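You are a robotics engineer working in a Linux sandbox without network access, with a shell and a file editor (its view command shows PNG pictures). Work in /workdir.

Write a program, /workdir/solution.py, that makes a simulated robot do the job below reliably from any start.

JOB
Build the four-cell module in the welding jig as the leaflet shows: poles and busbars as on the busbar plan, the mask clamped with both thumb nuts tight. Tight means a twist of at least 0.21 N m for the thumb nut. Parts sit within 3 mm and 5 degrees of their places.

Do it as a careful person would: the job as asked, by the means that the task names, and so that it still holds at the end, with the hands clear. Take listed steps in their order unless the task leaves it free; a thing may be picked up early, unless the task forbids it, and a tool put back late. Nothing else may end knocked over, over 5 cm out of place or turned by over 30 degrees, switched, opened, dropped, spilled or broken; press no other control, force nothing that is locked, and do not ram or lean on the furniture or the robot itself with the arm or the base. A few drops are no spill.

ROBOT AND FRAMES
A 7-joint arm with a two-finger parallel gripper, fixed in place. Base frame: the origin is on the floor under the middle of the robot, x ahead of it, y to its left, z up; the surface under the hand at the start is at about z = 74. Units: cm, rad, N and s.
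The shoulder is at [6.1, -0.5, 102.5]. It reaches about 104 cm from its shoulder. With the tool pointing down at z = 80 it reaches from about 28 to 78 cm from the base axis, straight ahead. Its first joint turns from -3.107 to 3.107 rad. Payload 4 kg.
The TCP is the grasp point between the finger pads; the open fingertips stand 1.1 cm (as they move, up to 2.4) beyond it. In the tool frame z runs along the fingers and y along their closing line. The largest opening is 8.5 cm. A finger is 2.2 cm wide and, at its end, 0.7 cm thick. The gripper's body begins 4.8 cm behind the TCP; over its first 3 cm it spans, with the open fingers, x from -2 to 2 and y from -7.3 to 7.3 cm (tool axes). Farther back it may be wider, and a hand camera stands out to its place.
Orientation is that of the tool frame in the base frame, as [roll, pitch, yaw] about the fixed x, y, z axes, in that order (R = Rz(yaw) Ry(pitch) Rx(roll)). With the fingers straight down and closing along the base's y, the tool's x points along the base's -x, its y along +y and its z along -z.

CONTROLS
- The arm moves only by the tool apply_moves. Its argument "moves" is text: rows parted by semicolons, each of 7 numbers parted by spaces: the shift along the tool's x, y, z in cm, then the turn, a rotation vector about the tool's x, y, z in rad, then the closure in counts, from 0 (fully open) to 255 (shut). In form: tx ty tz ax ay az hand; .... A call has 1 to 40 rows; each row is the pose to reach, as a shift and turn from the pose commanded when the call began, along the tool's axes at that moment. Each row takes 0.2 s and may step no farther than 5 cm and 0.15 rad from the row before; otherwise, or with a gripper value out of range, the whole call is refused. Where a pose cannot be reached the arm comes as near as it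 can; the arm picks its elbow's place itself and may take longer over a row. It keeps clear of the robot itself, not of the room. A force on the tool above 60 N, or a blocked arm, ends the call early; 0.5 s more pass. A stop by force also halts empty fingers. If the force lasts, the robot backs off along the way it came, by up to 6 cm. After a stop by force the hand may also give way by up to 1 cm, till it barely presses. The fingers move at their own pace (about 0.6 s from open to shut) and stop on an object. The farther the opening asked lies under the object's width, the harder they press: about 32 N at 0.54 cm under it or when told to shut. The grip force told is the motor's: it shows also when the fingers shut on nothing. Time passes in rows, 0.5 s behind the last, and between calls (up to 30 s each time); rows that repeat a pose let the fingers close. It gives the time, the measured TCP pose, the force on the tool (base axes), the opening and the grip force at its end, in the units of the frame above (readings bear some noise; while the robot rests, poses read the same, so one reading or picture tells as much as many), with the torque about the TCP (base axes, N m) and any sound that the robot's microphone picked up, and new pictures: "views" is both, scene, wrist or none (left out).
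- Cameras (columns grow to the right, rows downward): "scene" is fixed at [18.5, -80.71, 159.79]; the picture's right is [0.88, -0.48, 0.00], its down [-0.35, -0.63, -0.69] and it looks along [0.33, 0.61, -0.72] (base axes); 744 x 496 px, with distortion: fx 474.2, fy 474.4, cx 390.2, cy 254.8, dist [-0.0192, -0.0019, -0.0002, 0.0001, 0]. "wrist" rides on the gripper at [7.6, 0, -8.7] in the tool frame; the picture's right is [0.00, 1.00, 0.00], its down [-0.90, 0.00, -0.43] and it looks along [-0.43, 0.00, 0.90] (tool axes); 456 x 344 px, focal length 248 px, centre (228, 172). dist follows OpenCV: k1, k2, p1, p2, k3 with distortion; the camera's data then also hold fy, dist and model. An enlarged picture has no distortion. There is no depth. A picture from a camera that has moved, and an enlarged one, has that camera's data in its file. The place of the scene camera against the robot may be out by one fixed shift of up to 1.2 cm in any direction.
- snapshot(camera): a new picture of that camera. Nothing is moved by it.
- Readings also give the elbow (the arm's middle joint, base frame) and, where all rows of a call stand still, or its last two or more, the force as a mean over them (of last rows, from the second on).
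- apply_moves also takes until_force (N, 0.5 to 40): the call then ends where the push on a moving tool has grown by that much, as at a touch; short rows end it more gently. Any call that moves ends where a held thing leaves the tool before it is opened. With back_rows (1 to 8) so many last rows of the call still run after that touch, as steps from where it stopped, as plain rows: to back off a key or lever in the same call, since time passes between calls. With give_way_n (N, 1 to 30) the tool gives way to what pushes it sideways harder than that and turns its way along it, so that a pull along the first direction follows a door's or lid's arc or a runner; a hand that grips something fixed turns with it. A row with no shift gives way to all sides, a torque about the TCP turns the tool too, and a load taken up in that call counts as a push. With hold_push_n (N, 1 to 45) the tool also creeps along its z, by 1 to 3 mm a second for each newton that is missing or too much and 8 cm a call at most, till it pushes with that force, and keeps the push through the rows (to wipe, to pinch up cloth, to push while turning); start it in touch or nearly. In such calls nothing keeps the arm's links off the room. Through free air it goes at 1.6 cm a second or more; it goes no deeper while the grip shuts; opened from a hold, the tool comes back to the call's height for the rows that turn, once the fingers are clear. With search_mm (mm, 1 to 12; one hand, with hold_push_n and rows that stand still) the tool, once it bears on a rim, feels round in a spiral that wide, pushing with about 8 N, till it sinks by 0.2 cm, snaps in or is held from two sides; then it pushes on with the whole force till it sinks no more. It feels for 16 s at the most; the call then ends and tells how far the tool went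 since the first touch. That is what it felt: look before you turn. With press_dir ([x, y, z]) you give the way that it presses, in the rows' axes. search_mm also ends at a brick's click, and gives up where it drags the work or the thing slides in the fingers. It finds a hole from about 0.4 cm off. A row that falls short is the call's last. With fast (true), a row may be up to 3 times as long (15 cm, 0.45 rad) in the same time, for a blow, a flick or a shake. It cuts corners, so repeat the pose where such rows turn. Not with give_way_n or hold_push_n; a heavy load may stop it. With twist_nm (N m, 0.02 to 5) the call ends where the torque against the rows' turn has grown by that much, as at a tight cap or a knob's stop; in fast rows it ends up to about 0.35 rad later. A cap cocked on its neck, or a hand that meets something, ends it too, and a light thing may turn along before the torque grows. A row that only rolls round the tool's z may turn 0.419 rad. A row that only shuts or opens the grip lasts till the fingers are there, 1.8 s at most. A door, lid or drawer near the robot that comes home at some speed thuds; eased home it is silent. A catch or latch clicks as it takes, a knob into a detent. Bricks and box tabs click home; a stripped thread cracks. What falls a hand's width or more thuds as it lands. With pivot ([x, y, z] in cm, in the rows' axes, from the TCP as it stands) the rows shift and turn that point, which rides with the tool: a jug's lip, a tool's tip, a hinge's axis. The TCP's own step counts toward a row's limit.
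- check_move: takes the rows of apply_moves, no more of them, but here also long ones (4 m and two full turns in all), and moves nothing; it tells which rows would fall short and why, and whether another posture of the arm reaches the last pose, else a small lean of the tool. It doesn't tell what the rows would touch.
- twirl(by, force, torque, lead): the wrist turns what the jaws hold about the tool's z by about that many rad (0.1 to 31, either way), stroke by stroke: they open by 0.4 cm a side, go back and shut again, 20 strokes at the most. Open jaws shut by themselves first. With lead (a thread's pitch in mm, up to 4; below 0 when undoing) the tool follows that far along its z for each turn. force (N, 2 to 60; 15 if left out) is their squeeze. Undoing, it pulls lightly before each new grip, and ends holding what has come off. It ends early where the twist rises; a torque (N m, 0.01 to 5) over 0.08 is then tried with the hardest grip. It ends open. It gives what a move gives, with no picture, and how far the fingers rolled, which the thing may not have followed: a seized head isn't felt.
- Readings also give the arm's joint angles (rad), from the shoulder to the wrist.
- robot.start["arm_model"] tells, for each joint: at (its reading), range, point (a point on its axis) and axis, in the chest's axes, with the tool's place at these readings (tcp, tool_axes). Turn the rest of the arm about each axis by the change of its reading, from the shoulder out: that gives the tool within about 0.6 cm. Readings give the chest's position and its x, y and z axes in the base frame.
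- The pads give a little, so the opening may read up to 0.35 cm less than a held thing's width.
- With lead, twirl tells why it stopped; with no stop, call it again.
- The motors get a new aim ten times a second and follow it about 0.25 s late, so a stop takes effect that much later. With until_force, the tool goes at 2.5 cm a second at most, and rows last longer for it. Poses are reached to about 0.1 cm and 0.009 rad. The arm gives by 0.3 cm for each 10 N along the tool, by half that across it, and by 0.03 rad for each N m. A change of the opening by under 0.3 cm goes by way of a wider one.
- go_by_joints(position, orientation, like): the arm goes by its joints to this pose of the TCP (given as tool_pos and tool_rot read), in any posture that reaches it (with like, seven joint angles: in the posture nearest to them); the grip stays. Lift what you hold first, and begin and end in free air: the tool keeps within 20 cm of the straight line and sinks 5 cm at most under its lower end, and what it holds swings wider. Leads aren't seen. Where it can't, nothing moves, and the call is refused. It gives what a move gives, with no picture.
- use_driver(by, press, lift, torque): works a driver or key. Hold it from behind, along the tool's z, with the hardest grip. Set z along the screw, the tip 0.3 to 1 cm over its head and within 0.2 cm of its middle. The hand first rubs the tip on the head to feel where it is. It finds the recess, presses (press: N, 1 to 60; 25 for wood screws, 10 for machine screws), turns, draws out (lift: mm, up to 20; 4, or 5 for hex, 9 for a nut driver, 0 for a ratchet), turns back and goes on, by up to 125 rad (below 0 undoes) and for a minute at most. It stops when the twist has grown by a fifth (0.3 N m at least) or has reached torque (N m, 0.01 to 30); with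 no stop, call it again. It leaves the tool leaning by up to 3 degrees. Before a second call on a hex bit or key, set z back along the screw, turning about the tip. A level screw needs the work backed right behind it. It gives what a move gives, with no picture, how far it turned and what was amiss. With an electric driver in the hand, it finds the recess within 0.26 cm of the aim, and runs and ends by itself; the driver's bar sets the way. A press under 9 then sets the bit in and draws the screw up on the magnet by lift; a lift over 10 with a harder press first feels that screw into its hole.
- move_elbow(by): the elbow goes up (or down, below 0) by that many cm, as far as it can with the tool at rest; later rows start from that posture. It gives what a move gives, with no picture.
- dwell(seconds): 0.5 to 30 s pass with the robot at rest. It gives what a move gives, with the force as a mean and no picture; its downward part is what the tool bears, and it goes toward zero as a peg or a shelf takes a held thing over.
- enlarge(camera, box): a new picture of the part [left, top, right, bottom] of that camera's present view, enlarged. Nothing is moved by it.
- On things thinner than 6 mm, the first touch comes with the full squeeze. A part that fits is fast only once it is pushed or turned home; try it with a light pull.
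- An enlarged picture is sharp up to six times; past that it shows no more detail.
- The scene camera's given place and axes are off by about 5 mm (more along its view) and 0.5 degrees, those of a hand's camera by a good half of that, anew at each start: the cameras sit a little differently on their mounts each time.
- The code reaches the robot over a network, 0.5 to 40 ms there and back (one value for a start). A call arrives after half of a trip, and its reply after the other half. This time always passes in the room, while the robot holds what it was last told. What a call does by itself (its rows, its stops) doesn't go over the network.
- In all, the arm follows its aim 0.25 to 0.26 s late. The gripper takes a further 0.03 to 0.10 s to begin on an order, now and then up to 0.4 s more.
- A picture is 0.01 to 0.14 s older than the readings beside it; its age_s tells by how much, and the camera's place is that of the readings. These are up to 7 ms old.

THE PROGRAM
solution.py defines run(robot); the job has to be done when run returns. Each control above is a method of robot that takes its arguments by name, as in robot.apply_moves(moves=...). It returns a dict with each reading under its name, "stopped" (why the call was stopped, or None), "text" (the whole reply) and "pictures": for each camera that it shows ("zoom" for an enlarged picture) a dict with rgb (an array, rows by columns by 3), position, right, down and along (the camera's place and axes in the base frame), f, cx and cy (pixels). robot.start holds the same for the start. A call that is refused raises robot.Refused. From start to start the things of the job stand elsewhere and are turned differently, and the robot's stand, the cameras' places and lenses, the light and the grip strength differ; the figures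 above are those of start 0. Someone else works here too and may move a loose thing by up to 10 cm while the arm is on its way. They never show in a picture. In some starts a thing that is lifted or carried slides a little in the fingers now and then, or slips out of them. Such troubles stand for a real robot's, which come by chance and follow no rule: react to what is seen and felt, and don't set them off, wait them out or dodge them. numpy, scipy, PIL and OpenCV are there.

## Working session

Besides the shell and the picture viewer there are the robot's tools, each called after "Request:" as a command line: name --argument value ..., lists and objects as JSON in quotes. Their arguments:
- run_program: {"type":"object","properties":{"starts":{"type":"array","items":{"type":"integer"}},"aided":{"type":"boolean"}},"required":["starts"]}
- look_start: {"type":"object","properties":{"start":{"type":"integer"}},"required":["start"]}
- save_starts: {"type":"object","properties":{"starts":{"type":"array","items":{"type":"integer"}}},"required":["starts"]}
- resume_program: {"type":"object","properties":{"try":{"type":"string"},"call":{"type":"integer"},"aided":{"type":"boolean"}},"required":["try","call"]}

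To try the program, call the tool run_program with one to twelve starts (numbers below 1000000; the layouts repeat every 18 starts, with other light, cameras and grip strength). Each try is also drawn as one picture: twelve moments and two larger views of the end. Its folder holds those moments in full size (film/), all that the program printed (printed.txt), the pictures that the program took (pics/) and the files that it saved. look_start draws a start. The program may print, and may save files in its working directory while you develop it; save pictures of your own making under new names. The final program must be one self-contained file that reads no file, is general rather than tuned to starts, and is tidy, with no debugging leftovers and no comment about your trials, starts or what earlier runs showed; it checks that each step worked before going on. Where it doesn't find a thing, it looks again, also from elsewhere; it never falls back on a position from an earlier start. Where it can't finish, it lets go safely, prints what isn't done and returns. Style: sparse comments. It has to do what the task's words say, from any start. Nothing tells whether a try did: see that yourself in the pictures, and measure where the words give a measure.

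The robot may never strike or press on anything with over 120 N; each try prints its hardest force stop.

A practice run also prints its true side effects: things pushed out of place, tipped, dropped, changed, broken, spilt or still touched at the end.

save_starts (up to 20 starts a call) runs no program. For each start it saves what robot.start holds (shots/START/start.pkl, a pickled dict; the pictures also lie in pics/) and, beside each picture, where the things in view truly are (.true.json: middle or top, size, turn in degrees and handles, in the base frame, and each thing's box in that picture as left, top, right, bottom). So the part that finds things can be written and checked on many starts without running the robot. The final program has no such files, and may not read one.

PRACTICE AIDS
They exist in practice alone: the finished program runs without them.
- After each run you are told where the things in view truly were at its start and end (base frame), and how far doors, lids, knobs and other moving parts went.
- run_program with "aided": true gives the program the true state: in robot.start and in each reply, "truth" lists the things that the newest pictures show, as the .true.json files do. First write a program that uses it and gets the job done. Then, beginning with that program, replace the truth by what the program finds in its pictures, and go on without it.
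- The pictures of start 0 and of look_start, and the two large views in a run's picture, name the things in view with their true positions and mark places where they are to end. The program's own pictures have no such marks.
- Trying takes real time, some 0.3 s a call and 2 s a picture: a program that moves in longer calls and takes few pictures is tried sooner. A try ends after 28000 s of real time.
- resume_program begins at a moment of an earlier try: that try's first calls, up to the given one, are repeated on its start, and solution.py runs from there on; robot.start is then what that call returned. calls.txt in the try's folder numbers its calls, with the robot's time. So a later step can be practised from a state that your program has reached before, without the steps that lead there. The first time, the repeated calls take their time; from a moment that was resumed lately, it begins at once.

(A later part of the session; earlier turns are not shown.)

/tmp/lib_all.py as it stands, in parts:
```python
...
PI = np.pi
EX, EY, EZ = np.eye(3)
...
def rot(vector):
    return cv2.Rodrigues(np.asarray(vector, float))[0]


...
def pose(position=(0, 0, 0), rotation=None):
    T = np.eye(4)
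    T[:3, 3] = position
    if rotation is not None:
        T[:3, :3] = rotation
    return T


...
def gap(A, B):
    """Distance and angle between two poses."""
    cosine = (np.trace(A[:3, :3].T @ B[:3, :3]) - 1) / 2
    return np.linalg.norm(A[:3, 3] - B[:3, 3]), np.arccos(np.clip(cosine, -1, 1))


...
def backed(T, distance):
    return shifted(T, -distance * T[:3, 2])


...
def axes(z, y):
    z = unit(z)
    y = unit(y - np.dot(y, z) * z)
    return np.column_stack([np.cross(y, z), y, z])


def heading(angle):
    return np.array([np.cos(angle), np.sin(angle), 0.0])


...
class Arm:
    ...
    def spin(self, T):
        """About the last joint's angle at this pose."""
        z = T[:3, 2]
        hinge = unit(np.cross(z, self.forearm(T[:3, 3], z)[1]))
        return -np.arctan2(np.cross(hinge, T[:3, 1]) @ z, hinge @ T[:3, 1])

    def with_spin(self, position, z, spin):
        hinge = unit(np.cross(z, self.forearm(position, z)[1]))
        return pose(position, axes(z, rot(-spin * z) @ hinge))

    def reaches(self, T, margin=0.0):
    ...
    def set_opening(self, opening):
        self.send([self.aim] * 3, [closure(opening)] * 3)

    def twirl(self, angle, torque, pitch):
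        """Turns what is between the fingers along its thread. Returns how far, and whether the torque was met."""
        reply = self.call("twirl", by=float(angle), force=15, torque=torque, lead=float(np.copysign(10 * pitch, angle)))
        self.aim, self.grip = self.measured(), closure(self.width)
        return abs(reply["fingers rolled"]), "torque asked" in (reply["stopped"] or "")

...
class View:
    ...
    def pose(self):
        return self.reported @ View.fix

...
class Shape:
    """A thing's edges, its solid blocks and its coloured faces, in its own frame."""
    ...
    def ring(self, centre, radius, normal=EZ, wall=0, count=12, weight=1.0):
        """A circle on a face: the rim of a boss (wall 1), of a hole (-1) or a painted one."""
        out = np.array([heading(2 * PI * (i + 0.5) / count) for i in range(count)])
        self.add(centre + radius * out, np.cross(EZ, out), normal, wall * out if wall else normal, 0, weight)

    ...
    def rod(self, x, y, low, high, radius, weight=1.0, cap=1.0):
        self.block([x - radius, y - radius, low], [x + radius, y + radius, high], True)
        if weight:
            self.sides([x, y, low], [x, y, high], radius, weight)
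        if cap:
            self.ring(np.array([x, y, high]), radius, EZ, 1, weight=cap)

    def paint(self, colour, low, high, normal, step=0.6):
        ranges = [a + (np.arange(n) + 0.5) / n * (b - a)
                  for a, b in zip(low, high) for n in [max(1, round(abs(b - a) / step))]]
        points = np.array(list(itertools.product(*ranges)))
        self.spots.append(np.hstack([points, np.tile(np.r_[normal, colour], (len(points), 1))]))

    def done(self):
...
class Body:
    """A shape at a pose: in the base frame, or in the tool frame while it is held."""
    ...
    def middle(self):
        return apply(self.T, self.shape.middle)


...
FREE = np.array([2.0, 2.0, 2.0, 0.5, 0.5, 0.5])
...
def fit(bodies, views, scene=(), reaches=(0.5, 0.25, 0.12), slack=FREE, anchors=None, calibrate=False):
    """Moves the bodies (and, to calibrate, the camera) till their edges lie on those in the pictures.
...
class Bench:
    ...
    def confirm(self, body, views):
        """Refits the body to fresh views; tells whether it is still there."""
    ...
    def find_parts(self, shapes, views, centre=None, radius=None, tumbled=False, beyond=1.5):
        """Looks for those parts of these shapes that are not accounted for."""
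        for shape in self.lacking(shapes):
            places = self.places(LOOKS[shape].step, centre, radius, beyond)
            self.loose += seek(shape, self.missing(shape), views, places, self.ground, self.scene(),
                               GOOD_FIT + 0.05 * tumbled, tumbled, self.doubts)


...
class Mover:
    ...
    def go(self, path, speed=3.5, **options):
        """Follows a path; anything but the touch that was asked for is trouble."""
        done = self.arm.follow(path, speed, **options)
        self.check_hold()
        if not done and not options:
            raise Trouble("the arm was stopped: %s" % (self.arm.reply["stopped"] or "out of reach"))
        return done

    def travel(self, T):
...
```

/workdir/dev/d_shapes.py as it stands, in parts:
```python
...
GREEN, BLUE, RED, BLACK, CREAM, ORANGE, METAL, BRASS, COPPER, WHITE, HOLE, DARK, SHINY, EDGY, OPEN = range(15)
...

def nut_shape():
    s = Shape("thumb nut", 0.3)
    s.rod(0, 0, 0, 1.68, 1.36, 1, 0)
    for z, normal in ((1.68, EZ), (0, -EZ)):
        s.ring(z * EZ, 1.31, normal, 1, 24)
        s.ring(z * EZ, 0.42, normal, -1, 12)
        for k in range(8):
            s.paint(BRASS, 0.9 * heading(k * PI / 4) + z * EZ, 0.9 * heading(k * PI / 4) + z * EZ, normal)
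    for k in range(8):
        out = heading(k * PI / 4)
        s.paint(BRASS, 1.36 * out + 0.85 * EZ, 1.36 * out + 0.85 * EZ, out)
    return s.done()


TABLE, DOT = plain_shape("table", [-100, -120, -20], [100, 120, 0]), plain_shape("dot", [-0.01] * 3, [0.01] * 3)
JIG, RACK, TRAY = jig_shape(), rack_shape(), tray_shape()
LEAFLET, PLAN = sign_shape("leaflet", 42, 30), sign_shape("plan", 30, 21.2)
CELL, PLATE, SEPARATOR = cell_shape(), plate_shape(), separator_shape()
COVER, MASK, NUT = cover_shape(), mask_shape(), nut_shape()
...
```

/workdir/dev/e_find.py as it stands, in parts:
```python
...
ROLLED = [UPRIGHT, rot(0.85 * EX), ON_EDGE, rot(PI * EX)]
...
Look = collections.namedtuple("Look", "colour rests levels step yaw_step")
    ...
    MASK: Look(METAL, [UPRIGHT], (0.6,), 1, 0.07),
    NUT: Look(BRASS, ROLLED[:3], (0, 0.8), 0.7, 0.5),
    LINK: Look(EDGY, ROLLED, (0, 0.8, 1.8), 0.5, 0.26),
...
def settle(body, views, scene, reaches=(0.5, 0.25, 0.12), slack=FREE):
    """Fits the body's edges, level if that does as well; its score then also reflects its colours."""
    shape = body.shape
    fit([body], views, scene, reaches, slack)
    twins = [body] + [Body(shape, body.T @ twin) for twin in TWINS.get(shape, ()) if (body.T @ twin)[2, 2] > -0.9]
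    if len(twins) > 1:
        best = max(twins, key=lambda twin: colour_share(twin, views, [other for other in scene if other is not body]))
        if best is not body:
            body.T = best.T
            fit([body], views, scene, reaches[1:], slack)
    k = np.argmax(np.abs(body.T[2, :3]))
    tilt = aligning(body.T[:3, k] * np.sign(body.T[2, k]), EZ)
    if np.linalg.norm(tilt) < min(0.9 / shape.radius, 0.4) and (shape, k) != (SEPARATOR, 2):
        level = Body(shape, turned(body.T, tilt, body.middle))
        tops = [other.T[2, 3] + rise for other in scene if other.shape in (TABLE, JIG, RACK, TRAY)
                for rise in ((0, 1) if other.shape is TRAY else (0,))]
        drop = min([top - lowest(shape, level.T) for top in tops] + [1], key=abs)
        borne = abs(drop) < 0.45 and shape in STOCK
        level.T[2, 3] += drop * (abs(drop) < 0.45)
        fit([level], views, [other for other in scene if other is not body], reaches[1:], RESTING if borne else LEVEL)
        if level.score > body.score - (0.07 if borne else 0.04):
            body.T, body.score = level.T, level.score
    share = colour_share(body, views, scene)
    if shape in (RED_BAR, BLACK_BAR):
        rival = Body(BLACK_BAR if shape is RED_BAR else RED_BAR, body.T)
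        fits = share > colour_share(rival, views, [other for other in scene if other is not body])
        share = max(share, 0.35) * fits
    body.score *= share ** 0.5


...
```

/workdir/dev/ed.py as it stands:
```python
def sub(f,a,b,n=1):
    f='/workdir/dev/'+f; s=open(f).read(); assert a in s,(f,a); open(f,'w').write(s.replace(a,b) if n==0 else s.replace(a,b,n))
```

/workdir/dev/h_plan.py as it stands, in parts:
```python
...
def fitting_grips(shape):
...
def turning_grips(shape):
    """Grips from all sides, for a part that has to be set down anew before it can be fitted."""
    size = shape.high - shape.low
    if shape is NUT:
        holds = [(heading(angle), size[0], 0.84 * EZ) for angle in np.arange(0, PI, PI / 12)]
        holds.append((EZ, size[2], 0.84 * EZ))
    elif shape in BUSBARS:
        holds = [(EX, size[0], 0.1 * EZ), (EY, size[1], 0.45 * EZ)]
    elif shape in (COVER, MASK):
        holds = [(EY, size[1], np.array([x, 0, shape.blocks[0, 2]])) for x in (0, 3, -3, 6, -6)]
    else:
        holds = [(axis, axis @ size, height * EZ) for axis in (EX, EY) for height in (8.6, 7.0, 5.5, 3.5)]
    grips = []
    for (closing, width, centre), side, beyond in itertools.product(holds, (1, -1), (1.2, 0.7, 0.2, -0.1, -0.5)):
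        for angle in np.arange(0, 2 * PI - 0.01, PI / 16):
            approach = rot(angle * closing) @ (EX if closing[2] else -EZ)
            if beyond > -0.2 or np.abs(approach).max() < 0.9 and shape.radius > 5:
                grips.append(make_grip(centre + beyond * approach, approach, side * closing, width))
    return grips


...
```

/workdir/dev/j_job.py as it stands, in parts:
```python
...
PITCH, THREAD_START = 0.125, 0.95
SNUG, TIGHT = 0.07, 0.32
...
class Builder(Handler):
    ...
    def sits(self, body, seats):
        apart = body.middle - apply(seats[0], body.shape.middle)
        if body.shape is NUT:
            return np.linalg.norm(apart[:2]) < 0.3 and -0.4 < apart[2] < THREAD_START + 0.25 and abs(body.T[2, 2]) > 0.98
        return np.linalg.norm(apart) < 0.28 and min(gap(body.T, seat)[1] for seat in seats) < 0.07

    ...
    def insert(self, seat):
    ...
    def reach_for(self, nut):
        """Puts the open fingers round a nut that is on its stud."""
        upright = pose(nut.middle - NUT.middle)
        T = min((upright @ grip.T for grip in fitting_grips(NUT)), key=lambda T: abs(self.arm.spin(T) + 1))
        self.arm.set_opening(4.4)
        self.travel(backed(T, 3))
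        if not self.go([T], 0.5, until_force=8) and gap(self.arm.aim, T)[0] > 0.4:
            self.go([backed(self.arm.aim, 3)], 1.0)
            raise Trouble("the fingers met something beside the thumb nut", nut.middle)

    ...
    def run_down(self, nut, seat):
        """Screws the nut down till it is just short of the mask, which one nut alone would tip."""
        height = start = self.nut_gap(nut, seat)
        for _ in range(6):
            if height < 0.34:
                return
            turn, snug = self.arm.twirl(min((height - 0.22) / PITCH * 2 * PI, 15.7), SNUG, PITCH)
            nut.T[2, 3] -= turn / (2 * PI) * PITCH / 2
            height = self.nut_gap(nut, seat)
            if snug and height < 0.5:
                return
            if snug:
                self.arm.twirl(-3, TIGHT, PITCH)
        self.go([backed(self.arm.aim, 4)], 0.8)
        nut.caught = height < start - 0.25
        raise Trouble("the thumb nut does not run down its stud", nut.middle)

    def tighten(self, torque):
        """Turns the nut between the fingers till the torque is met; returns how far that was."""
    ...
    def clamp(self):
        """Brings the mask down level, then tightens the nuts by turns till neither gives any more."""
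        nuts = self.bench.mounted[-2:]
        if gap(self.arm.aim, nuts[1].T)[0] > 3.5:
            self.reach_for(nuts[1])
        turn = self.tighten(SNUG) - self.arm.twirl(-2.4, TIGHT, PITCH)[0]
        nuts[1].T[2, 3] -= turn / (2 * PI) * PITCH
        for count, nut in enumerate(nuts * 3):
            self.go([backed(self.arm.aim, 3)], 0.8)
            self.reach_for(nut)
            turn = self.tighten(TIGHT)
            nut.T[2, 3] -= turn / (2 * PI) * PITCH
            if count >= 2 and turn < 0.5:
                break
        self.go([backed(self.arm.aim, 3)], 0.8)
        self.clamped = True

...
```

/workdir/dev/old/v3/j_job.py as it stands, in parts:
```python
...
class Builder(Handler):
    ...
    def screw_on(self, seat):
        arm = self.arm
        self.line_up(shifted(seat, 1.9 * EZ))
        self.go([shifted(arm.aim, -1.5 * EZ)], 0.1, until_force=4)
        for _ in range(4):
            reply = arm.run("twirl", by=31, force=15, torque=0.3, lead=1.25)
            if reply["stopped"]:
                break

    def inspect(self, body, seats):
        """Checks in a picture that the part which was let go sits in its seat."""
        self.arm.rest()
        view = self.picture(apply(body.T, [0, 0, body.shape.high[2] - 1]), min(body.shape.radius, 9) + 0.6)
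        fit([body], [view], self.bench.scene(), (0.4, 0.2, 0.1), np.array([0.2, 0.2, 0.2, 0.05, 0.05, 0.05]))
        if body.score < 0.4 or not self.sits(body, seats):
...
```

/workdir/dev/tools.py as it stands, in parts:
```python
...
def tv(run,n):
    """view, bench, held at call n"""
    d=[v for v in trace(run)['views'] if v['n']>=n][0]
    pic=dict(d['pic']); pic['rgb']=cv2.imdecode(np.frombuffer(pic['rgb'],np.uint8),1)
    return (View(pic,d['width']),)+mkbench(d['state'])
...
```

View /tmp/a.png

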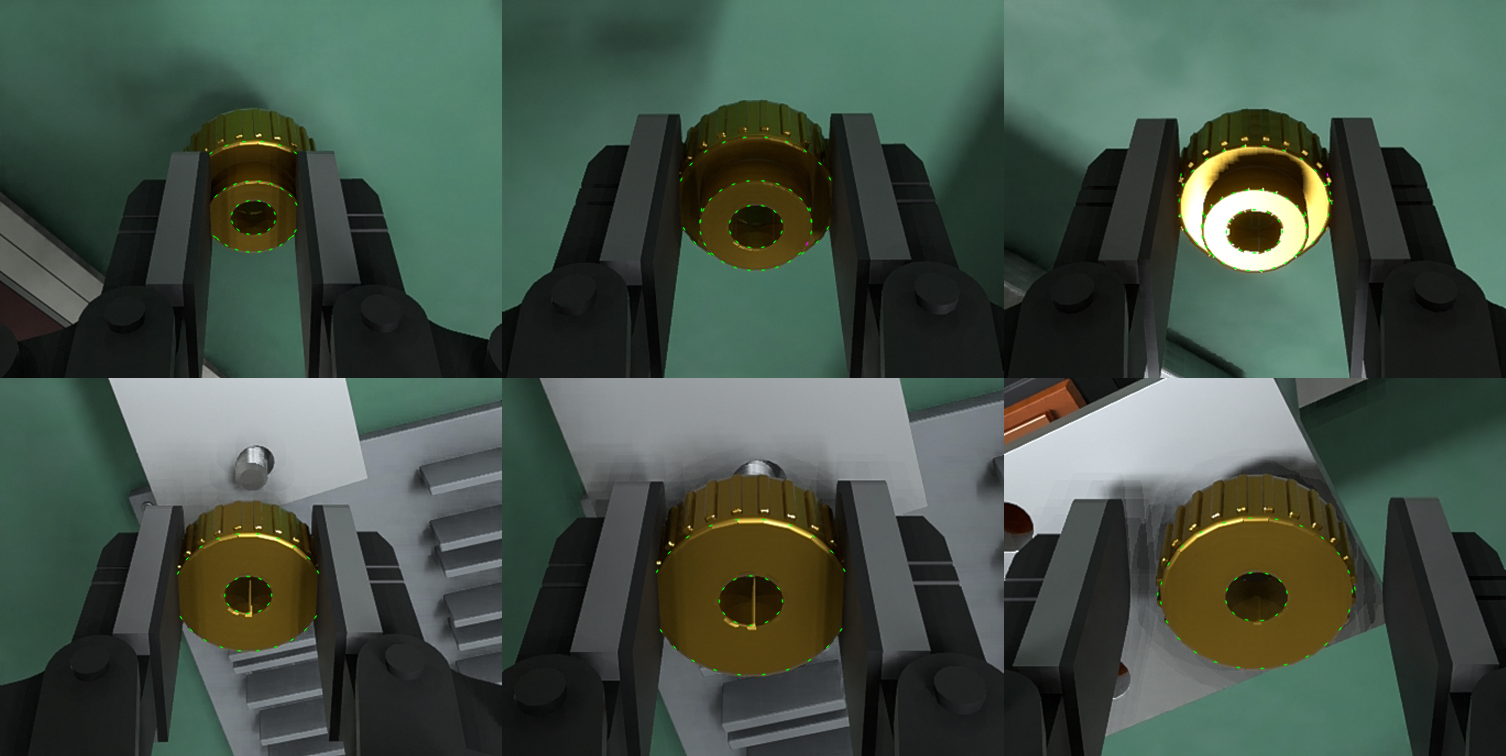

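```bash
cd /workdir/dev; export OMP_NUM_THREADS=1; python - <<'E'
from ed import sub
s=open('d_shapes.py').read()
a,b=s.index('def nut_shape'),s.index('TABLE, DOT =')
s=s[:a]+'''def nut_shape():
    """A knurled head on a narrow collar."""
    s = Shape("thumb nut", 0.25)
    s.rod(0, 0, 0.6, 1.68, 1.37, 1, 0)
    s.rod(0, 0, 0, 0.6, 0.89, 1, 0)
    s.ring(1.68 * EZ, 1.32, EZ, 1, 24)
    s.ring(0.6 * EZ, 1.36, -EZ, 1, 24)
    s.ring(0 * EZ, 0.89, -EZ, 1, 18)
    for z, normal in ((1.68, EZ), (0, -EZ)):
        s.ring(z * EZ, 0.42, normal, -1, 12)
    for out in (heading(k * PI / 4) for k in range(8)):
        for place, normal in ((0.9 * out + 1.68 * EZ, EZ), (0.66 * out, -EZ), (1.37 * out + 1.14 * EZ, out)):
            s.paint(BRASS, place, place, normal)
    return s.done()


'''+s[b:]
open('d_shapes.py','w').write(s)
sub('e_find.py','NUT: Look(BRASS, ROLLED[:3]','NUT: Look(BRASS, ROLLED')
sub('e_find.py','''            fit([body], views, scene, reaches[1:], slack)
    k = np''','''            fit([body], views, scene, reaches[1:], slack)
    if shape is NUT:
        for centre in (0.84, 1.14):
            twin = Body(NUT, body.T @ pose(2 * centre * EZ, rot(PI * EX)))
            fit([twin], views, [other for other in scene if other is not body], reaches, FREE)
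            if twin.score > body.score + 0.04:
                body.T, body.score = twin.T, twin.score
                break
    k = np''')
sub('h_plan.py','size[0], 0.84 * EZ) for angle in np.arange(0, PI, PI / 12)]','size[0], 1.14 * EZ) for angle in np.arange(0, PI, PI / 12)]')
sub('j_job.py',' and abs(body.T[2, 2]) > 0.98',' and body.T[2, 2] > 0.98')
sub('j_job.py','''        upright = pose(nut.middle - NUT.middle)
        T = min((upright @ grip.T for grip in fitting_grips(NUT)), key=lambda T: abs(self.arm.spin(T) + 1))
        self.arm.set_opening(4.4)
        self.travel(backed(T, 3))
        if not self.go([T], 0.5, until_force=8) and gap(self.arm.aim, T)[0] > 0.4:
            self.go([backed(self.arm.aim, 3)], 1.0)
            raise''','''        arm = self.arm
        position = nut.middle - NUT.middle + fitting_grips(NUT)[0].T[:3, 3]
        T = pose(position, axes(-EZ, arm.aim[:3, 1]))
        if gap(arm.aim, T)[0] < 0.25 and arm.width > 3.5:
            return
        arm.set_opening(4.4)
        if np.linalg.norm((arm.aim[:3, 3] - position)[:2]) > 0.6:
            self.go([backed(arm.aim, 3)], 0.8)
            T = arm.with_spin(position, -EZ, 0)
            self.travel(backed(T, 3))
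        if not self.go([T], 0.5, until_force=8) and gap(arm.aim, T)[0] > 0.4:
            self.go([backed(arm.aim, 3)], 1.0)
            raise''')
sub('j_job.py','''        for _ in range(6):
            if height < 0.34:
                return
            turn, snug''','''        for count in range(7):
            if height < 0.34:
                return
            if count >= 2 and height > start - 0.15:
                break
            self.reach_for(nut)
            turn, snug''')
sub('j_job.py','''        nut.caught = height < start - 0.25''','''        nut.caught = height < THREAD_START - 0.25''')
sub('j_job.py','''        if gap(self.arm.aim, nuts[1].T)[0] > 3.5:
            self.reach_for(nuts[1])
        turn = self.tighten(SNUG) - self.arm.twirl(-2.4, TIGHT, PITCH)[0]''','''        self.reach_for(nuts[1])
        turn = self.tighten(SNUG) - self.arm.twirl(-4, TIGHT, PITCH)[0]''')
sub('j_job.py','''            self.go([backed(self.arm.aim, 3)], 0.8)
            self.reach_for(nut)
            turn = self.tighten(TIGHT)''','''            self.reach_for(nut)
            turn = self.tighten(TIGHT)''')
E
cat > /tmp/q3.py <<'E'
import sys; sys.path.insert(0,'/workdir/dev')
from tools import *
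for run,ns in (('017_start15',[574,577,580,583]),('017_start15',[586]),('017_start15',[590]),('017_start15',[605]),('017_start15',[609]),('017_start15',[477]),('017_start15',[481]),('017_start15',[504]),('017_start15',[508])):
    vs=[tv(run,n) for n in ns]; B=vs[-1][1]; V=[v[0] for v in vs]
    if len(ns)>1:
        B.loose=[]; B.find_parts([NUT],V,np.array([58,-25,74.]),14); b=B.loose[-1]
    else:
        b=min(B.loose,key=lambda b:np.linalg.norm(b.middle[:2]-V[0].tool[:2,3])); print(B.confirm(b,V),end=' ')
    print(ns,b.middle,b.T[:3,2],b.score)
E
python /tmp/q3.py; ./make.sh x_dev.py
```

```text
[574, 577, 580, 583] [ 58.807 -27.396  74.809] [ 0.  0. -1.] 0.6320076967168887
True [586] [ 58.746 -27.461  74.161] [-0. -0. -1.] 0.7976136250501391
True [590] [ 58.823 -27.436  74.809] [-0. -0. -1.] 0.8180400359317993
True [605] [ 71.421 -14.896  74.809] [-0. -0. -1.] 0.8036949288887347
True [609] [ 71.423 -14.915  74.809] [-0. -0. -1.] 0.7945365544060683
True [477] [ 40.401 -13.651  74.809] [-0.  0.  1.] 0.8012346632946223
True [481] [ 40.389 -13.628  74.809] [0. 0. 1.] 0.8156699299961545
True [504] [ 43.247 -53.365  75.609] [ 0. -0.  1.] 0.6685869442390917
True [508] [ 43.217 -53.318  75.609] [0. 0. 1.] 0.7803413167678114
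2222 ../solution.py
```

```bash
cd /workdir; ls; ls runs | tail -20; wc -l dev/*.py; wc -l solution.py
```

```text
__pycache__
dev
pics
runs
shots
solution.py
start0
012_start2
012_start3
012_start4
012_start5
012_start7
012_start8
012_start9
013_start15
013_start17
014_start13
014_start2
014_start7
015_start0
015_start13
015_start15
015_start2
015_start3
015_start7
016_start7
017_start15
   110 dev/a_base.py
   152 dev/b_arm.py
   342 dev/c_vision.py
   230 dev/d_shapes.py
   343 dev/e_find.py
     2 dev/ed.py
    38 dev/explib.py
    99 dev/f_bench.py
    22 dev/find_all.py
   183 dev/g_move.py
   208 dev/h_plan.py
   146 dev/i_handle.py
   293 dev/j_job.py
    12 dev/mont.py
    18 dev/plan_all.py
    26 dev/resume.py
   115 dev/tools.py
    16 dev/truth.py
    10 dev/v.py
    47 dev/x_data.py
    21 dev/x_data2.py
    12 dev/x_data3.py
   116 dev/x_dev.py
  2561 total
2222 solution.py
```

```bash
cd /workdir/dev; cat a_base.py b_arm.py j_job.py
```

```text
"""Builds the four-cell module in the welding jig. Units: cm, rad, N."""
import collections
import functools
import itertools

import cv2
import numpy as np
from scipy.spatial.transform import Rotation

PI = np.pi
EX, EY, EZ = np.eye(3)


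class Trouble(Exception):
    """A step did not work out; `place` is where things may have changed."""

    def __init__(self, message, place=None):
        super().__init__(message)
        self.place = place


# ---------------------------------------------------------------- geometry

def unit(v):
    v = np.asarray(v, float)
    return v / np.maximum(np.linalg.norm(v, axis=-1, keepdims=True), 1e-12)


def wrap(angle):
    return (angle + PI) % (2 * PI) - PI


def rot(vector):
    return cv2.Rodrigues(np.asarray(vector, float))[0]


def rotvec(matrix):
    return Rotation.from_matrix(matrix).as_rotvec()


def pose(position=(0, 0, 0), rotation=None):
    T = np.eye(4)
    T[:3, 3] = position
    if rotation is not None:
        T[:3, :3] = rotation
    return T


def inv(T):
    return pose(-T[:3, :3].T @ T[:3, 3], T[:3, :3].T)


def apply(T, points):
    return np.asarray(points, float) @ T[:3, :3].T + T[:3, 3]


def shifted(T, shift):
    return pose(T[:3, 3] + shift, T[:3, :3])


def turned(T, vector, about):
    R = rot(vector)
    return pose(about + R @ (T[:3, 3] - about), R @ T[:3, :3])


def gap(A, B):
    """Distance and angle between two poses."""
    cosine = (np.trace(A[:3, :3].T @ B[:3, :3]) - 1) / 2
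    return np.linalg.norm(A[:3, 3] - B[:3, 3]), np.arccos(np.clip(cosine, -1, 1))


def blend(A, B, share):
    R = rot(share * rotvec(B[:3, :3] @ A[:3, :3].T)) @ A[:3, :3]
    return pose(A[:3, 3] + share * (B[:3, 3] - A[:3, 3]), R)


def dense(path, step=1.0):
    """The poses of a path with others between them."""
    poses = [path[0]]
    for A, B in zip(path, path[1:]):
        distance, angle = gap(A, B)
        count = int(max(distance, angle * 12) / step) + 1
        poses += [blend(A, B, (i + 1) / count) for i in range(count)]
    return np.array(poses)


def backed(T, distance):
    return shifted(T, -distance * T[:3, 2])


def lean(T):
    """The angle between a tool pose and straight down."""
    return np.arccos(np.clip(-T[..., 2, 2], -1, 1))


def axes(z, y):
    z = unit(z)
    y = unit(y - np.dot(y, z) * z)
    return np.column_stack([np.cross(y, z), y, z])


def heading(angle):
    return np.array([np.cos(angle), np.sin(angle), 0.0])


def aligning(a, b):
    """The smallest turn that takes direction a to direction b."""
    axis = np.cross(a, b)
    return unit(axis) * np.arctan2(np.linalg.norm(axis), np.dot(a, b))


# ---------------------------------------------------------------- the arm

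MAX_OPENING = 8.5
CAMERA_MOUNT = pose([7.64, 0, -8.64], axes([-0.4305, 0, 0.9026], np.array([-0.9026, 0, -0.4305])))


def closure(opening):
    return int(round(np.interp(opening, [0, 0.81, 1.87, 3.53, 5.23, 6.85, 8.51], [255, 230, 200, 150, 100, 50, 0])))


def tip_reach(opening):
    """How far the fingertips stand beyond the TCP."""
    return np.sqrt(5.715 ** 2 - (opening / 2 - 0.5) ** 2) - 3.25


class Arm:
    """Moves to poses given in the base frame and keeps track of the commanded pose."""

    def __init__(self, robot):
        self.robot = robot
        self.reply = robot.start
        self.aim = self.measured()
        self.grip = closure(self.width)
        model = robot.start["arm_model"]
        points = np.array(model["point"])
        self.shoulder = np.array(robot.start["chest position"]) + points[1] * [1, 0, 1]
        self.upper = np.linalg.norm(points[3] - points[1])
        self.fore = np.linalg.norm(points[5] - points[3])
        self.hand = np.linalg.norm(np.array(model["tcp"]) - points[5])

    @property
    def width(self):
        return self.reply["width"]

    @property
    def force(self):
        return np.array(self.reply["ft_force"])

    def measured(self):
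        return pose(self.reply["tool_pos"], Rotation.from_euler("xyz", self.reply["tool_rot"]).as_matrix())

    def forearm(self, position, z):
        """Shoulder-to-wrist distance and the forearm's direction, with the elbow up."""
        span = position - self.hand * z - self.shoulder
        length = np.linalg.norm(span)
        along = span / length
        up = unit(EZ - along[2] * along)
        cosine = np.clip((self.fore ** 2 + length ** 2 - self.upper ** 2) / (2 * self.fore * length), -1, 1)
        return length, along * cosine - up * np.sqrt(1 - cosine ** 2)

    def spin(self, T):
        """About the last joint's angle at this pose."""
        z = T[:3, 2]
        hinge = unit(np.cross(z, self.forearm(T[:3, 3], z)[1]))
        return -np.arctan2(np.cross(hinge, T[:3, 1]) @ z, hinge @ T[:3, 1])

    def with_spin(self, position, z, spin):
        hinge = unit(np.cross(z, self.forearm(position, z)[1]))
        return pose(position, axes(z, rot(-spin * z) @ hinge))

    def reaches(self, T, margin=0.0):
        position, z = T[:3, 3], T[:3, 2]
        length, forearm = self.forearm(position, z)
        bend = np.arccos(np.clip(forearm @ z, -1, 1))
        wrist = position - self.hand * z
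        camera = apply(T, CAMERA_MOUNT[:3, 3])
        return bool(25.5 + margin < length < self.upper + self.fore - 0.7 - margin and 0.4 < bend < 1.95
                    and np.linalg.norm((wrist - self.shoulder)[:2]) > 15
                    and min(np.linalg.norm((p - self.shoulder)[:2]) for p in (position, camera)) > 17)

    def allows(self, T, margin=0.0):
        return self.reaches(T, margin) and abs(self.spin(T)) < 2.85

    def outward(self, position):
        return unit((position - self.shoulder) * [1, 1, 0])

    def present_spin(self):
        joint = self.reply["joint angles"][6]
        return joint + wrap(self.spin(self.aim) - joint)

    def call(self, control, **arguments):
        try:
            self.reply = getattr(self.robot, control)(**arguments)
        except self.robot.Refused as refusal:
            raise Trouble("a call was refused (%s)" % refusal)
        return self.reply

    def send(self, poses, grips=None, **options):
        """One call of rows. Returns whether it ran to its end."""
        back = inv(self.aim)
        rows = []
        for T, grip in zip(poses, grips or [self.grip] * len(poses)):
            step = back @ T
            rows.append("%.4f %.4f %.4f %.5f %.5f %.5f %d" % (*step[:3, 3], *rotvec(step[:3, :3]), grip))
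            self.grip = grip
        self.call("apply_moves", moves="; ".join(rows), **options)
        fine = not self.reply["stopped"] and "out of reach" not in self.reply["text"]
        if fine and gap(self.measured(), poses[-1])[0] > 0.4:
            self.rest(1.0)
        now = self.measured()
        distance, angle = gap(now, poses[-1])
        if not fine or distance > 1.0 or angle > 0.06:
            self.aim = now
            return False
        self.aim = poses[-1] if np.linalg.norm(self.force) > 5 else blend(poses[-1], now, 0.15)
        return True

    def follow(self, path, speed=3.5, **options):
        """Runs along a dense list of poses, easing in and out; speed is in cm a row."""
        poses = [self.aim] + list(path)
        lengths = [max(d / speed, a / min(0.135, speed * 0.06), 1e-6)
                   for d, a in (gap(A, B) for A, B in zip(poses, poses[1:]))]
        marks = np.r_[0, np.cumsum(lengths)]
        count = int(np.ceil(marks[-1] + (2 if speed > 1 and marks[-1] > 0.3 else 0)))
        pace = np.minimum(np.minimum(np.arange(1, count + 1), np.arange(count, 0, -1)) / 3, 1)
        if speed <= 1:
            pace[:] = 1
        rows = []
        for mark in np.cumsum(pace) / pace.sum() * marks[-1]:
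            i = min(np.searchsorted(marks, mark, side="right"), len(lengths)) - 1
            rows.append(blend(poses[i], poses[i + 1], (mark - marks[i]) / lengths[i]))
        return all(self.send(rows[i:i + 40], **options) for i in range(0, len(rows), 40))

    def arc(self, A, B, spin_a, spin_b, bow=(0, 0)):
        """Poses from A to B round the shoulder, the last joint turning evenly; bow bends them outward and up."""
        a, b = A[:3, 3] - self.shoulder, B[:3, 3] - self.shoulder
        ends = np.array([[np.hypot(v[0], v[1]), np.arctan2(v[1], v[0]), v[2]] for v in (a, b)])
        za, zb = (rot(-end[1] * EZ) @ T[:3, 2] for end, T in zip(ends, (A, B)))
        count = int(max(np.linalg.norm(a - b) / 3, abs(spin_a - spin_b) / 0.15, np.linalg.norm(za - zb) / 0.1)) + 1
        path = []
        for share in np.arange(1, count + 1) / count:
            bend = np.sin(PI * share) ** 0.7 * np.array([bow[0], 0, bow[1]])
            radius, angle, height = ends[0] + share * (ends[1] - ends[0]) + bend
            z = rot(angle * EZ) @ unit(za + share * (zb - za))
            path.append(self.with_spin(self.shoulder + radius * heading(angle) + height * EZ, z,
                                       spin_a + share * (spin_b - spin_a)))
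        return path

    def set_opening(self, opening):
        self.send([self.aim] * 3, [closure(opening)] * 3)

    def twirl(self, angle, torque, pitch):
        """Turns what is between the fingers along its thread. Returns how far, and whether the torque was met."""
        reply = self.call("twirl", by=float(angle), force=15, torque=torque, lead=float(np.copysign(10 * pitch, angle)))
        self.aim, self.grip = self.measured(), closure(self.width)
        return abs(reply["fingers rolled"]), "torque asked" in (reply["stopped"] or "")

    def rest(self, seconds=0.5):
        """Stands still; returns the mean force on the tool."""
        return np.array(self.call("dwell", seconds=seconds)["mean force"])



# ---------------------------------------------------------------- the job

# Heights above its seat at which a part enters something narrow.
GATES = {PLATE: (WALL_TOP,), SEPARATOR: (WALL_TOP,), CELL: (STACK_TOP, 9.8, WALL_TOP), COVER: (1.0, 0.4),
         LINK: (0.6,), RED_BAR: (0.6,), BLACK_BAR: (0.6,), MASK: (2.1, 0.45), NUT: (0.5,)}
NUDGES = [(0, 0), (0, 0), (0, 1), (0, -1), (1, 0), (-1, 0), (0, 2), (0, -2)]
QUARTER = rot(PI / 2 * EZ)
MASK_SEAT = BOSS_TOP + 0.15
PITCH, THREAD_START = 0.125, 0.95
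SNUG, TIGHT = 0.07, 0.32
PATIENCE = 8

# The module in the order of the leaflet, in the jig's frame: x to the back, y to the left.
STEPS = (
    [(PLATE, pose([0, y, 0], QUARTER)) for y in PLATE_SEATS]
    + [(SEPARATOR, pose([0, y, 0], QUARTER)) for y in SLOT_SEATS]
    + [(CELL, pose([0, y, 0], QUARTER.T if k % 2 else QUARTER)) for k, y in enumerate(CELL_SEATS)]
    + [(COVER, pose([0, 0, STACK_TOP], QUARTER))]
    + [(LINK, pose([x * POLE_ROW, y, BOSS_TOP], QUARTER)) for x, y in zip((1, -1, 1), SLOT_SEATS)]
    + [(shape, pose([-POLE_ROW, y, BOSS_TOP], QUARTER)) for shape, y in ((RED_BAR, 5.92), (BLACK_BAR, -5.92))]
    + [(MASK, pose([0, 0, MASK_SEAT], QUARTER))]
    + [(NUT, pose([0, y, MASK_SEAT + 1.9])) for y in POST_SEATS]
)


class Builder(Handler):
    """Fits the parts one after the other."""

    clamped = False

    def seats(self, shape, seat):
        """The poses that count as the seat."""
        seat = self.bench.jig.T @ seat
        if shape is NUT:
            return [seat @ pose(rotation=rot(angle * EZ)) for angle in np.arange(0, 2 * PI, PI / 6)]
        return [seat] if shape is CELL else [seat, seat @ HALF_TURN]

    def sits(self, body, seats):
        apart = body.middle - apply(seats[0], body.shape.middle)
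        if body.shape is NUT:
            return np.linalg.norm(apart[:2]) < 0.3 and -0.4 < apart[2] < THREAD_START + 0.25 and body.T[2, 2] > 0.98
        return np.linalg.norm(apart) < 0.28 and min(gap(body.T, seat)[1] for seat in seats) < 0.07

    def choose(self, shape, seats):
        """The part of this shape to be fitted next: one that is in the way, or else the handiest."""
        bench = self.bench
        if not any(body.shape is shape for body in bench.loose):
            self.search_table([shape], True)
        bodies = [body for body in bench.loose if body.shape is shape]
        bodies.sort(key=lambda body: np.linalg.norm(body.middle - self.arm.shoulder) - 50 * body.T[2, 2]
                    - 200 * (clearance(shape, body.T, [bench.jig])[0] < 1))
        for body in bodies[:-1]:
            try:
                self.plan(body, seats)
                return body
            except Trouble:
                pass
        if not bodies:
            raise Trouble("no %s is in sight" % shape.name)
        return bodies[-1]

    def fetch(self, shape, seats):
        """Ends with such a part in the grip that it is fitted in; returns its seat."""
        body = self.choose(shape, seats)
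        for _ in range(5):
            goal, final = self.take(body, seats)
            if final:
                return goal
            self.set_down(goal)
            body = self.bench.loose[-1]
        raise Trouble("the %s could not be set upright" % shape.name, body.middle)

    def height(self, seat):
        return (self.arm.measured() @ self.held.T)[2, 3] - seat[2, 3]

    def line_up(self, goal):
        """Brings the held part to a pose close by, checking in pictures."""
        corners = np.array([self.held.shape.low, self.held.shape.high * [1, 1, 0]])
        T = goal @ inv(self.held.T)
        for _ in range(2):
            self.go([T], 0.8)
            view = self.measure_hold()
            if np.abs(apply(view.tool @ self.held.T, corners) - apply(goal, corners))[:, :2].max() < 0.09:
                break
            T = goal @ inv(self.held.T) @ blend(np.eye(4), inv(view.tool) @ self.arm.aim, 0.4)
        else:
            self.go([T], 0.8)

    def hover(self, seat):
        """Carries the part to just above its seat."""
        held = self.held
        self.travel(shifted(seat, (GATES[held.shape][0] + 3.5) * EZ) @ inv(held.T))
        self.measure_hold(True)
        T = seat @ inv(held.T)
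        if not self.arm.allows(T) or self.room(T[None], held.width)[0] < -0.35 or lean(T) > 0.1 and held.shape is NUT:
            raise Trouble("the %s sits askew in the fingers" % held.shape.name)

    def lower(self, seat, firmness):
        """Lowers the part, slowly where it is narrow, till something bears it."""
        for gate in GATES[self.held.shape] + (0,):
            for level, speed, force in ((gate + 0.35, 0.5, 9), (gate - 0.45, 0.12, 5)):
                drop = self.height(seat) - level
                if drop > 0.2 and not self.go([shifted(self.arm.aim, -drop * EZ)], speed, until_force=force * firmness):
                    return

    def give_way(self):
        """Moves with a push from the side, if there is one."""
        push = self.arm.rest() * [1, 1, 0]
        if np.linalg.norm(push) < 1.2:
            return False
        give = 0.015 + 0.0003 * np.sum(self.held.T[:3, 3] ** 2)
        self.go([shifted(self.arm.aim, 0.3 * EZ + unit(push) * min(give * np.linalg.norm(push), 0.2))], 0.3)
        return True

    def insert(self, seat):
        shape = self.held.shape
        level = GATES[shape][0] + 0.4
        for attempt, nudge in enumerate(NUDGES):
            self.line_up(shifted(seat, np.r_[0.12 * np.array(nudge), level]))
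            for _ in range(4):
                self.lower(seat, 1 + 0.15 * attempt)
                if self.height(seat) > 0.15:
                    self.measure_hold()
                level = self.height(seat) + 0.5
                if level < 0.7:
                    return
                if not self.give_way():
                    break
            self.go([shifted(self.arm.aim, (level - self.height(seat)) * EZ)], 0.5)
        self.go([shifted(self.arm.aim, (GATES[shape][0] + 1 - level) * EZ)], 0.6)
        raise Trouble("the %s does not go in" % shape.name, seat[:3, 3])

    def inspect(self, body, seat):
        """Checks in a picture that the part which was let go sits in its seat."""
        self.arm.rest()
        view = self.picture(apply(body.T, [0, 0, body.shape.high[2] - 1]), min(body.shape.radius, 9) + 0.6)
        seated = Body(body.shape, seat)
        fit([body], [view], self.bench.scene(), (0.4, 0.2, 0.1), np.array([0.2, 0.2, 0.2, 0.05, 0.05, 0.05]))
        fit([seated], [view], self.bench.scene(), (0.25, 0.15, 0.1), np.array([0.05, 0.05, 0.02, 0.01, 0.01, 0.02]))
        likely = [other for other in (body, seated) if other.score > max(0.4, body.score - 0.12)]
        if not any(self.sits(other, [seat]) for other in likely):
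            self.bench.loose.append(body)
            raise Trouble("the %s is not seen in its seat" % body.shape.name, body.middle)

    def reach_for(self, nut):
        """Puts the open fingers round a nut that is on its stud."""
        arm = self.arm
        position = nut.middle - NUT.middle + fitting_grips(NUT)[0].T[:3, 3]
        T = pose(position, axes(-EZ, arm.aim[:3, 1]))
        if gap(arm.aim, T)[0] < 0.25 and arm.width > 3.5:
            return
        arm.set_opening(4.4)
        if np.linalg.norm((arm.aim[:3, 3] - position)[:2]) > 0.6:
            self.go([backed(arm.aim, 3)], 0.8)
            T = arm.with_spin(position, -EZ, 0)
            self.travel(backed(T, 3))
        if not self.go([T], 0.5, until_force=8) and gap(arm.aim, T)[0] > 0.4:
            self.go([backed(arm.aim, 3)], 1.0)
            raise Trouble("the fingers met something beside the thumb nut", nut.middle)

    def nut_gap(self, nut, seat):
        """Measures how far the nut between the open fingers stands above the mask."""
        self.arm.rest()
        view = self.picture(nut.middle, 2.8)
        tries = [Body(NUT, pose([*seat[:2, 3], nut.middle[2] - NUT.middle[2] - drop])) for drop in (0, 0.3, 0.6, -0.3)]
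        for body in tries:
            fit([body], [view], self.bench.scene(nut), (0.3, 0.15, 0.1), np.array([0.03, 0.03, 0.5, 0.02, 0.02, 1e-3]))
        best = max(tries, key=lambda body: body.score)
        if best.score < 0.45 or not self.sits(best, [seat]):
            self.go([backed(self.arm.aim, 4)], 0.8)
            raise Trouble("the thumb nut is not seen on its stud", nut.middle)
        nut.T, nut.score = pose([*seat[:2, 3], best.T[2, 3]]), best.score
        return nut.T[2, 3] - seat[2, 3]

    def run_down(self, nut, seat):
        """Screws the nut down till it is just short of the mask, which one nut alone would tip."""
        height = start = self.nut_gap(nut, seat)
        for count in range(7):
            if height < 0.34:
                return
            if count >= 2 and height > start - 0.15:
                break
            self.reach_for(nut)
            turn, snug = self.arm.twirl(min((height - 0.22) / PITCH * 2 * PI, 15.7), SNUG, PITCH)
            nut.T[2, 3] -= turn / (2 * PI) * PITCH / 2
            height = self.nut_gap(nut, seat)
            if snug and height < 0.5:
                return
            if snug:
                self.arm.twirl(-3, TIGHT, PITCH)
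        self.go([backed(self.arm.aim, 4)], 0.8)
        nut.caught = height < THREAD_START - 0.25
        raise Trouble("the thumb nut does not run down its stud", nut.middle)

    def tighten(self, torque):
        """Turns the nut between the fingers till the torque is met; returns how far that was."""
        total = 0
        for _ in range(4):
            turn, met = self.arm.twirl(15.7, torque, PITCH)
            total += turn
            if met:
                return total
        self.go([backed(self.arm.aim, 4)], 0.8)
        raise Trouble("a thumb nut does not get tight")

    def clamp(self):
        """Brings the mask down level, then tightens the nuts by turns till neither gives any more."""
        nuts = self.bench.mounted[-2:]
        self.reach_for(nuts[1])
        turn = self.tighten(SNUG) - self.arm.twirl(-4, TIGHT, PITCH)[0]
        nuts[1].T[2, 3] -= turn / (2 * PI) * PITCH
        for count, nut in enumerate(nuts * 3):
            self.reach_for(nut)
            turn = self.tighten(TIGHT)
            nut.T[2, 3] -= turn / (2 * PI) * PITCH
            if count >= 2 and turn < 0.5:
                break
        self.go([backed(self.arm.aim, 3)], 0.8)
        self.clamped = True

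    def mount(self, shape, seat):
        """Returns the part once it sits in its seat."""
        bench, seats = self.bench, self.seats(shape, seat)
        there = [body for body in bench.loose if body.shape is shape and self.sits(body, seats)]
        if there and getattr(there[0], "caught", True):
            body = there[0]
            if shape is NUT:
                self.reach_for(body)
        else:
            seat = self.fetch(shape, seats)
            self.hover(seat)
            self.insert(shifted(seat, THREAD_START * EZ * (shape is NUT)))
            body = self.let_go(0 if shape is NUT else 4)
            if shape is not NUT:
                self.inspect(body, seat)
                body.T = seat
            bench.loose.append(body)
        if shape is NUT:
            self.run_down(body, seats[0])
        bench.loose.remove(body)
        return body

    def recover(self, trouble):
        if self.held is not None:
            self.put_aside()
        if trouble.place is not None:
            self.look_again(trouble.place)
            if self.bench.lacking(STOCK) and self.setbacks == 1:
                self.search_table(STOCK)

    def build(self):
        mounted, surveyed, trouble = self.bench.mounted, False, None
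        while not self.clamped and self.setbacks < PATIENCE:
            try:
                if trouble is not None:
                    self.recover(trouble)
                if not surveyed:
                    self.take_stock()
                    surveyed = True
                elif len(mounted) < len(STEPS):
                    mounted.append(self.mount(*STEPS[len(mounted)]))
                else:
                    self.clamp()
                self.setbacks, trouble = 0, None
            except Trouble as setback:
                print("Setback: %s." % setback)
                self.setbacks, trouble = self.setbacks + 1, setback

    def withdraw(self):
        """Puts down whatever is held and takes the hand clear."""
        for _ in range(3):
            try:
                if self.held is not None:
                    self.put_aside()
                up = self.way_up(self.arm.aim, self.arm.width) or [self.arm.aim]
                self.go(up + [backed(up[-1], 5)] * self.arm.reaches(backed(up[-1], 5)))
                return
            except Trouble as setback:
                print("Setback: %s." % setback)


def run(robot):
    builder = Builder(robot)
    builder.build()
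    builder.withdraw()
    if builder.clamped:
        print("The module is built and both thumb nuts are tight.")
    else:
        left = collections.Counter(shape.name for shape, _ in STEPS[len(builder.bench.mounted):])
        print("Not done:", ", ".join(["fitting %d x %s" % (count, name) for name, count in left.items()]
                                     + ["tightening the thumb nuts"]))
```

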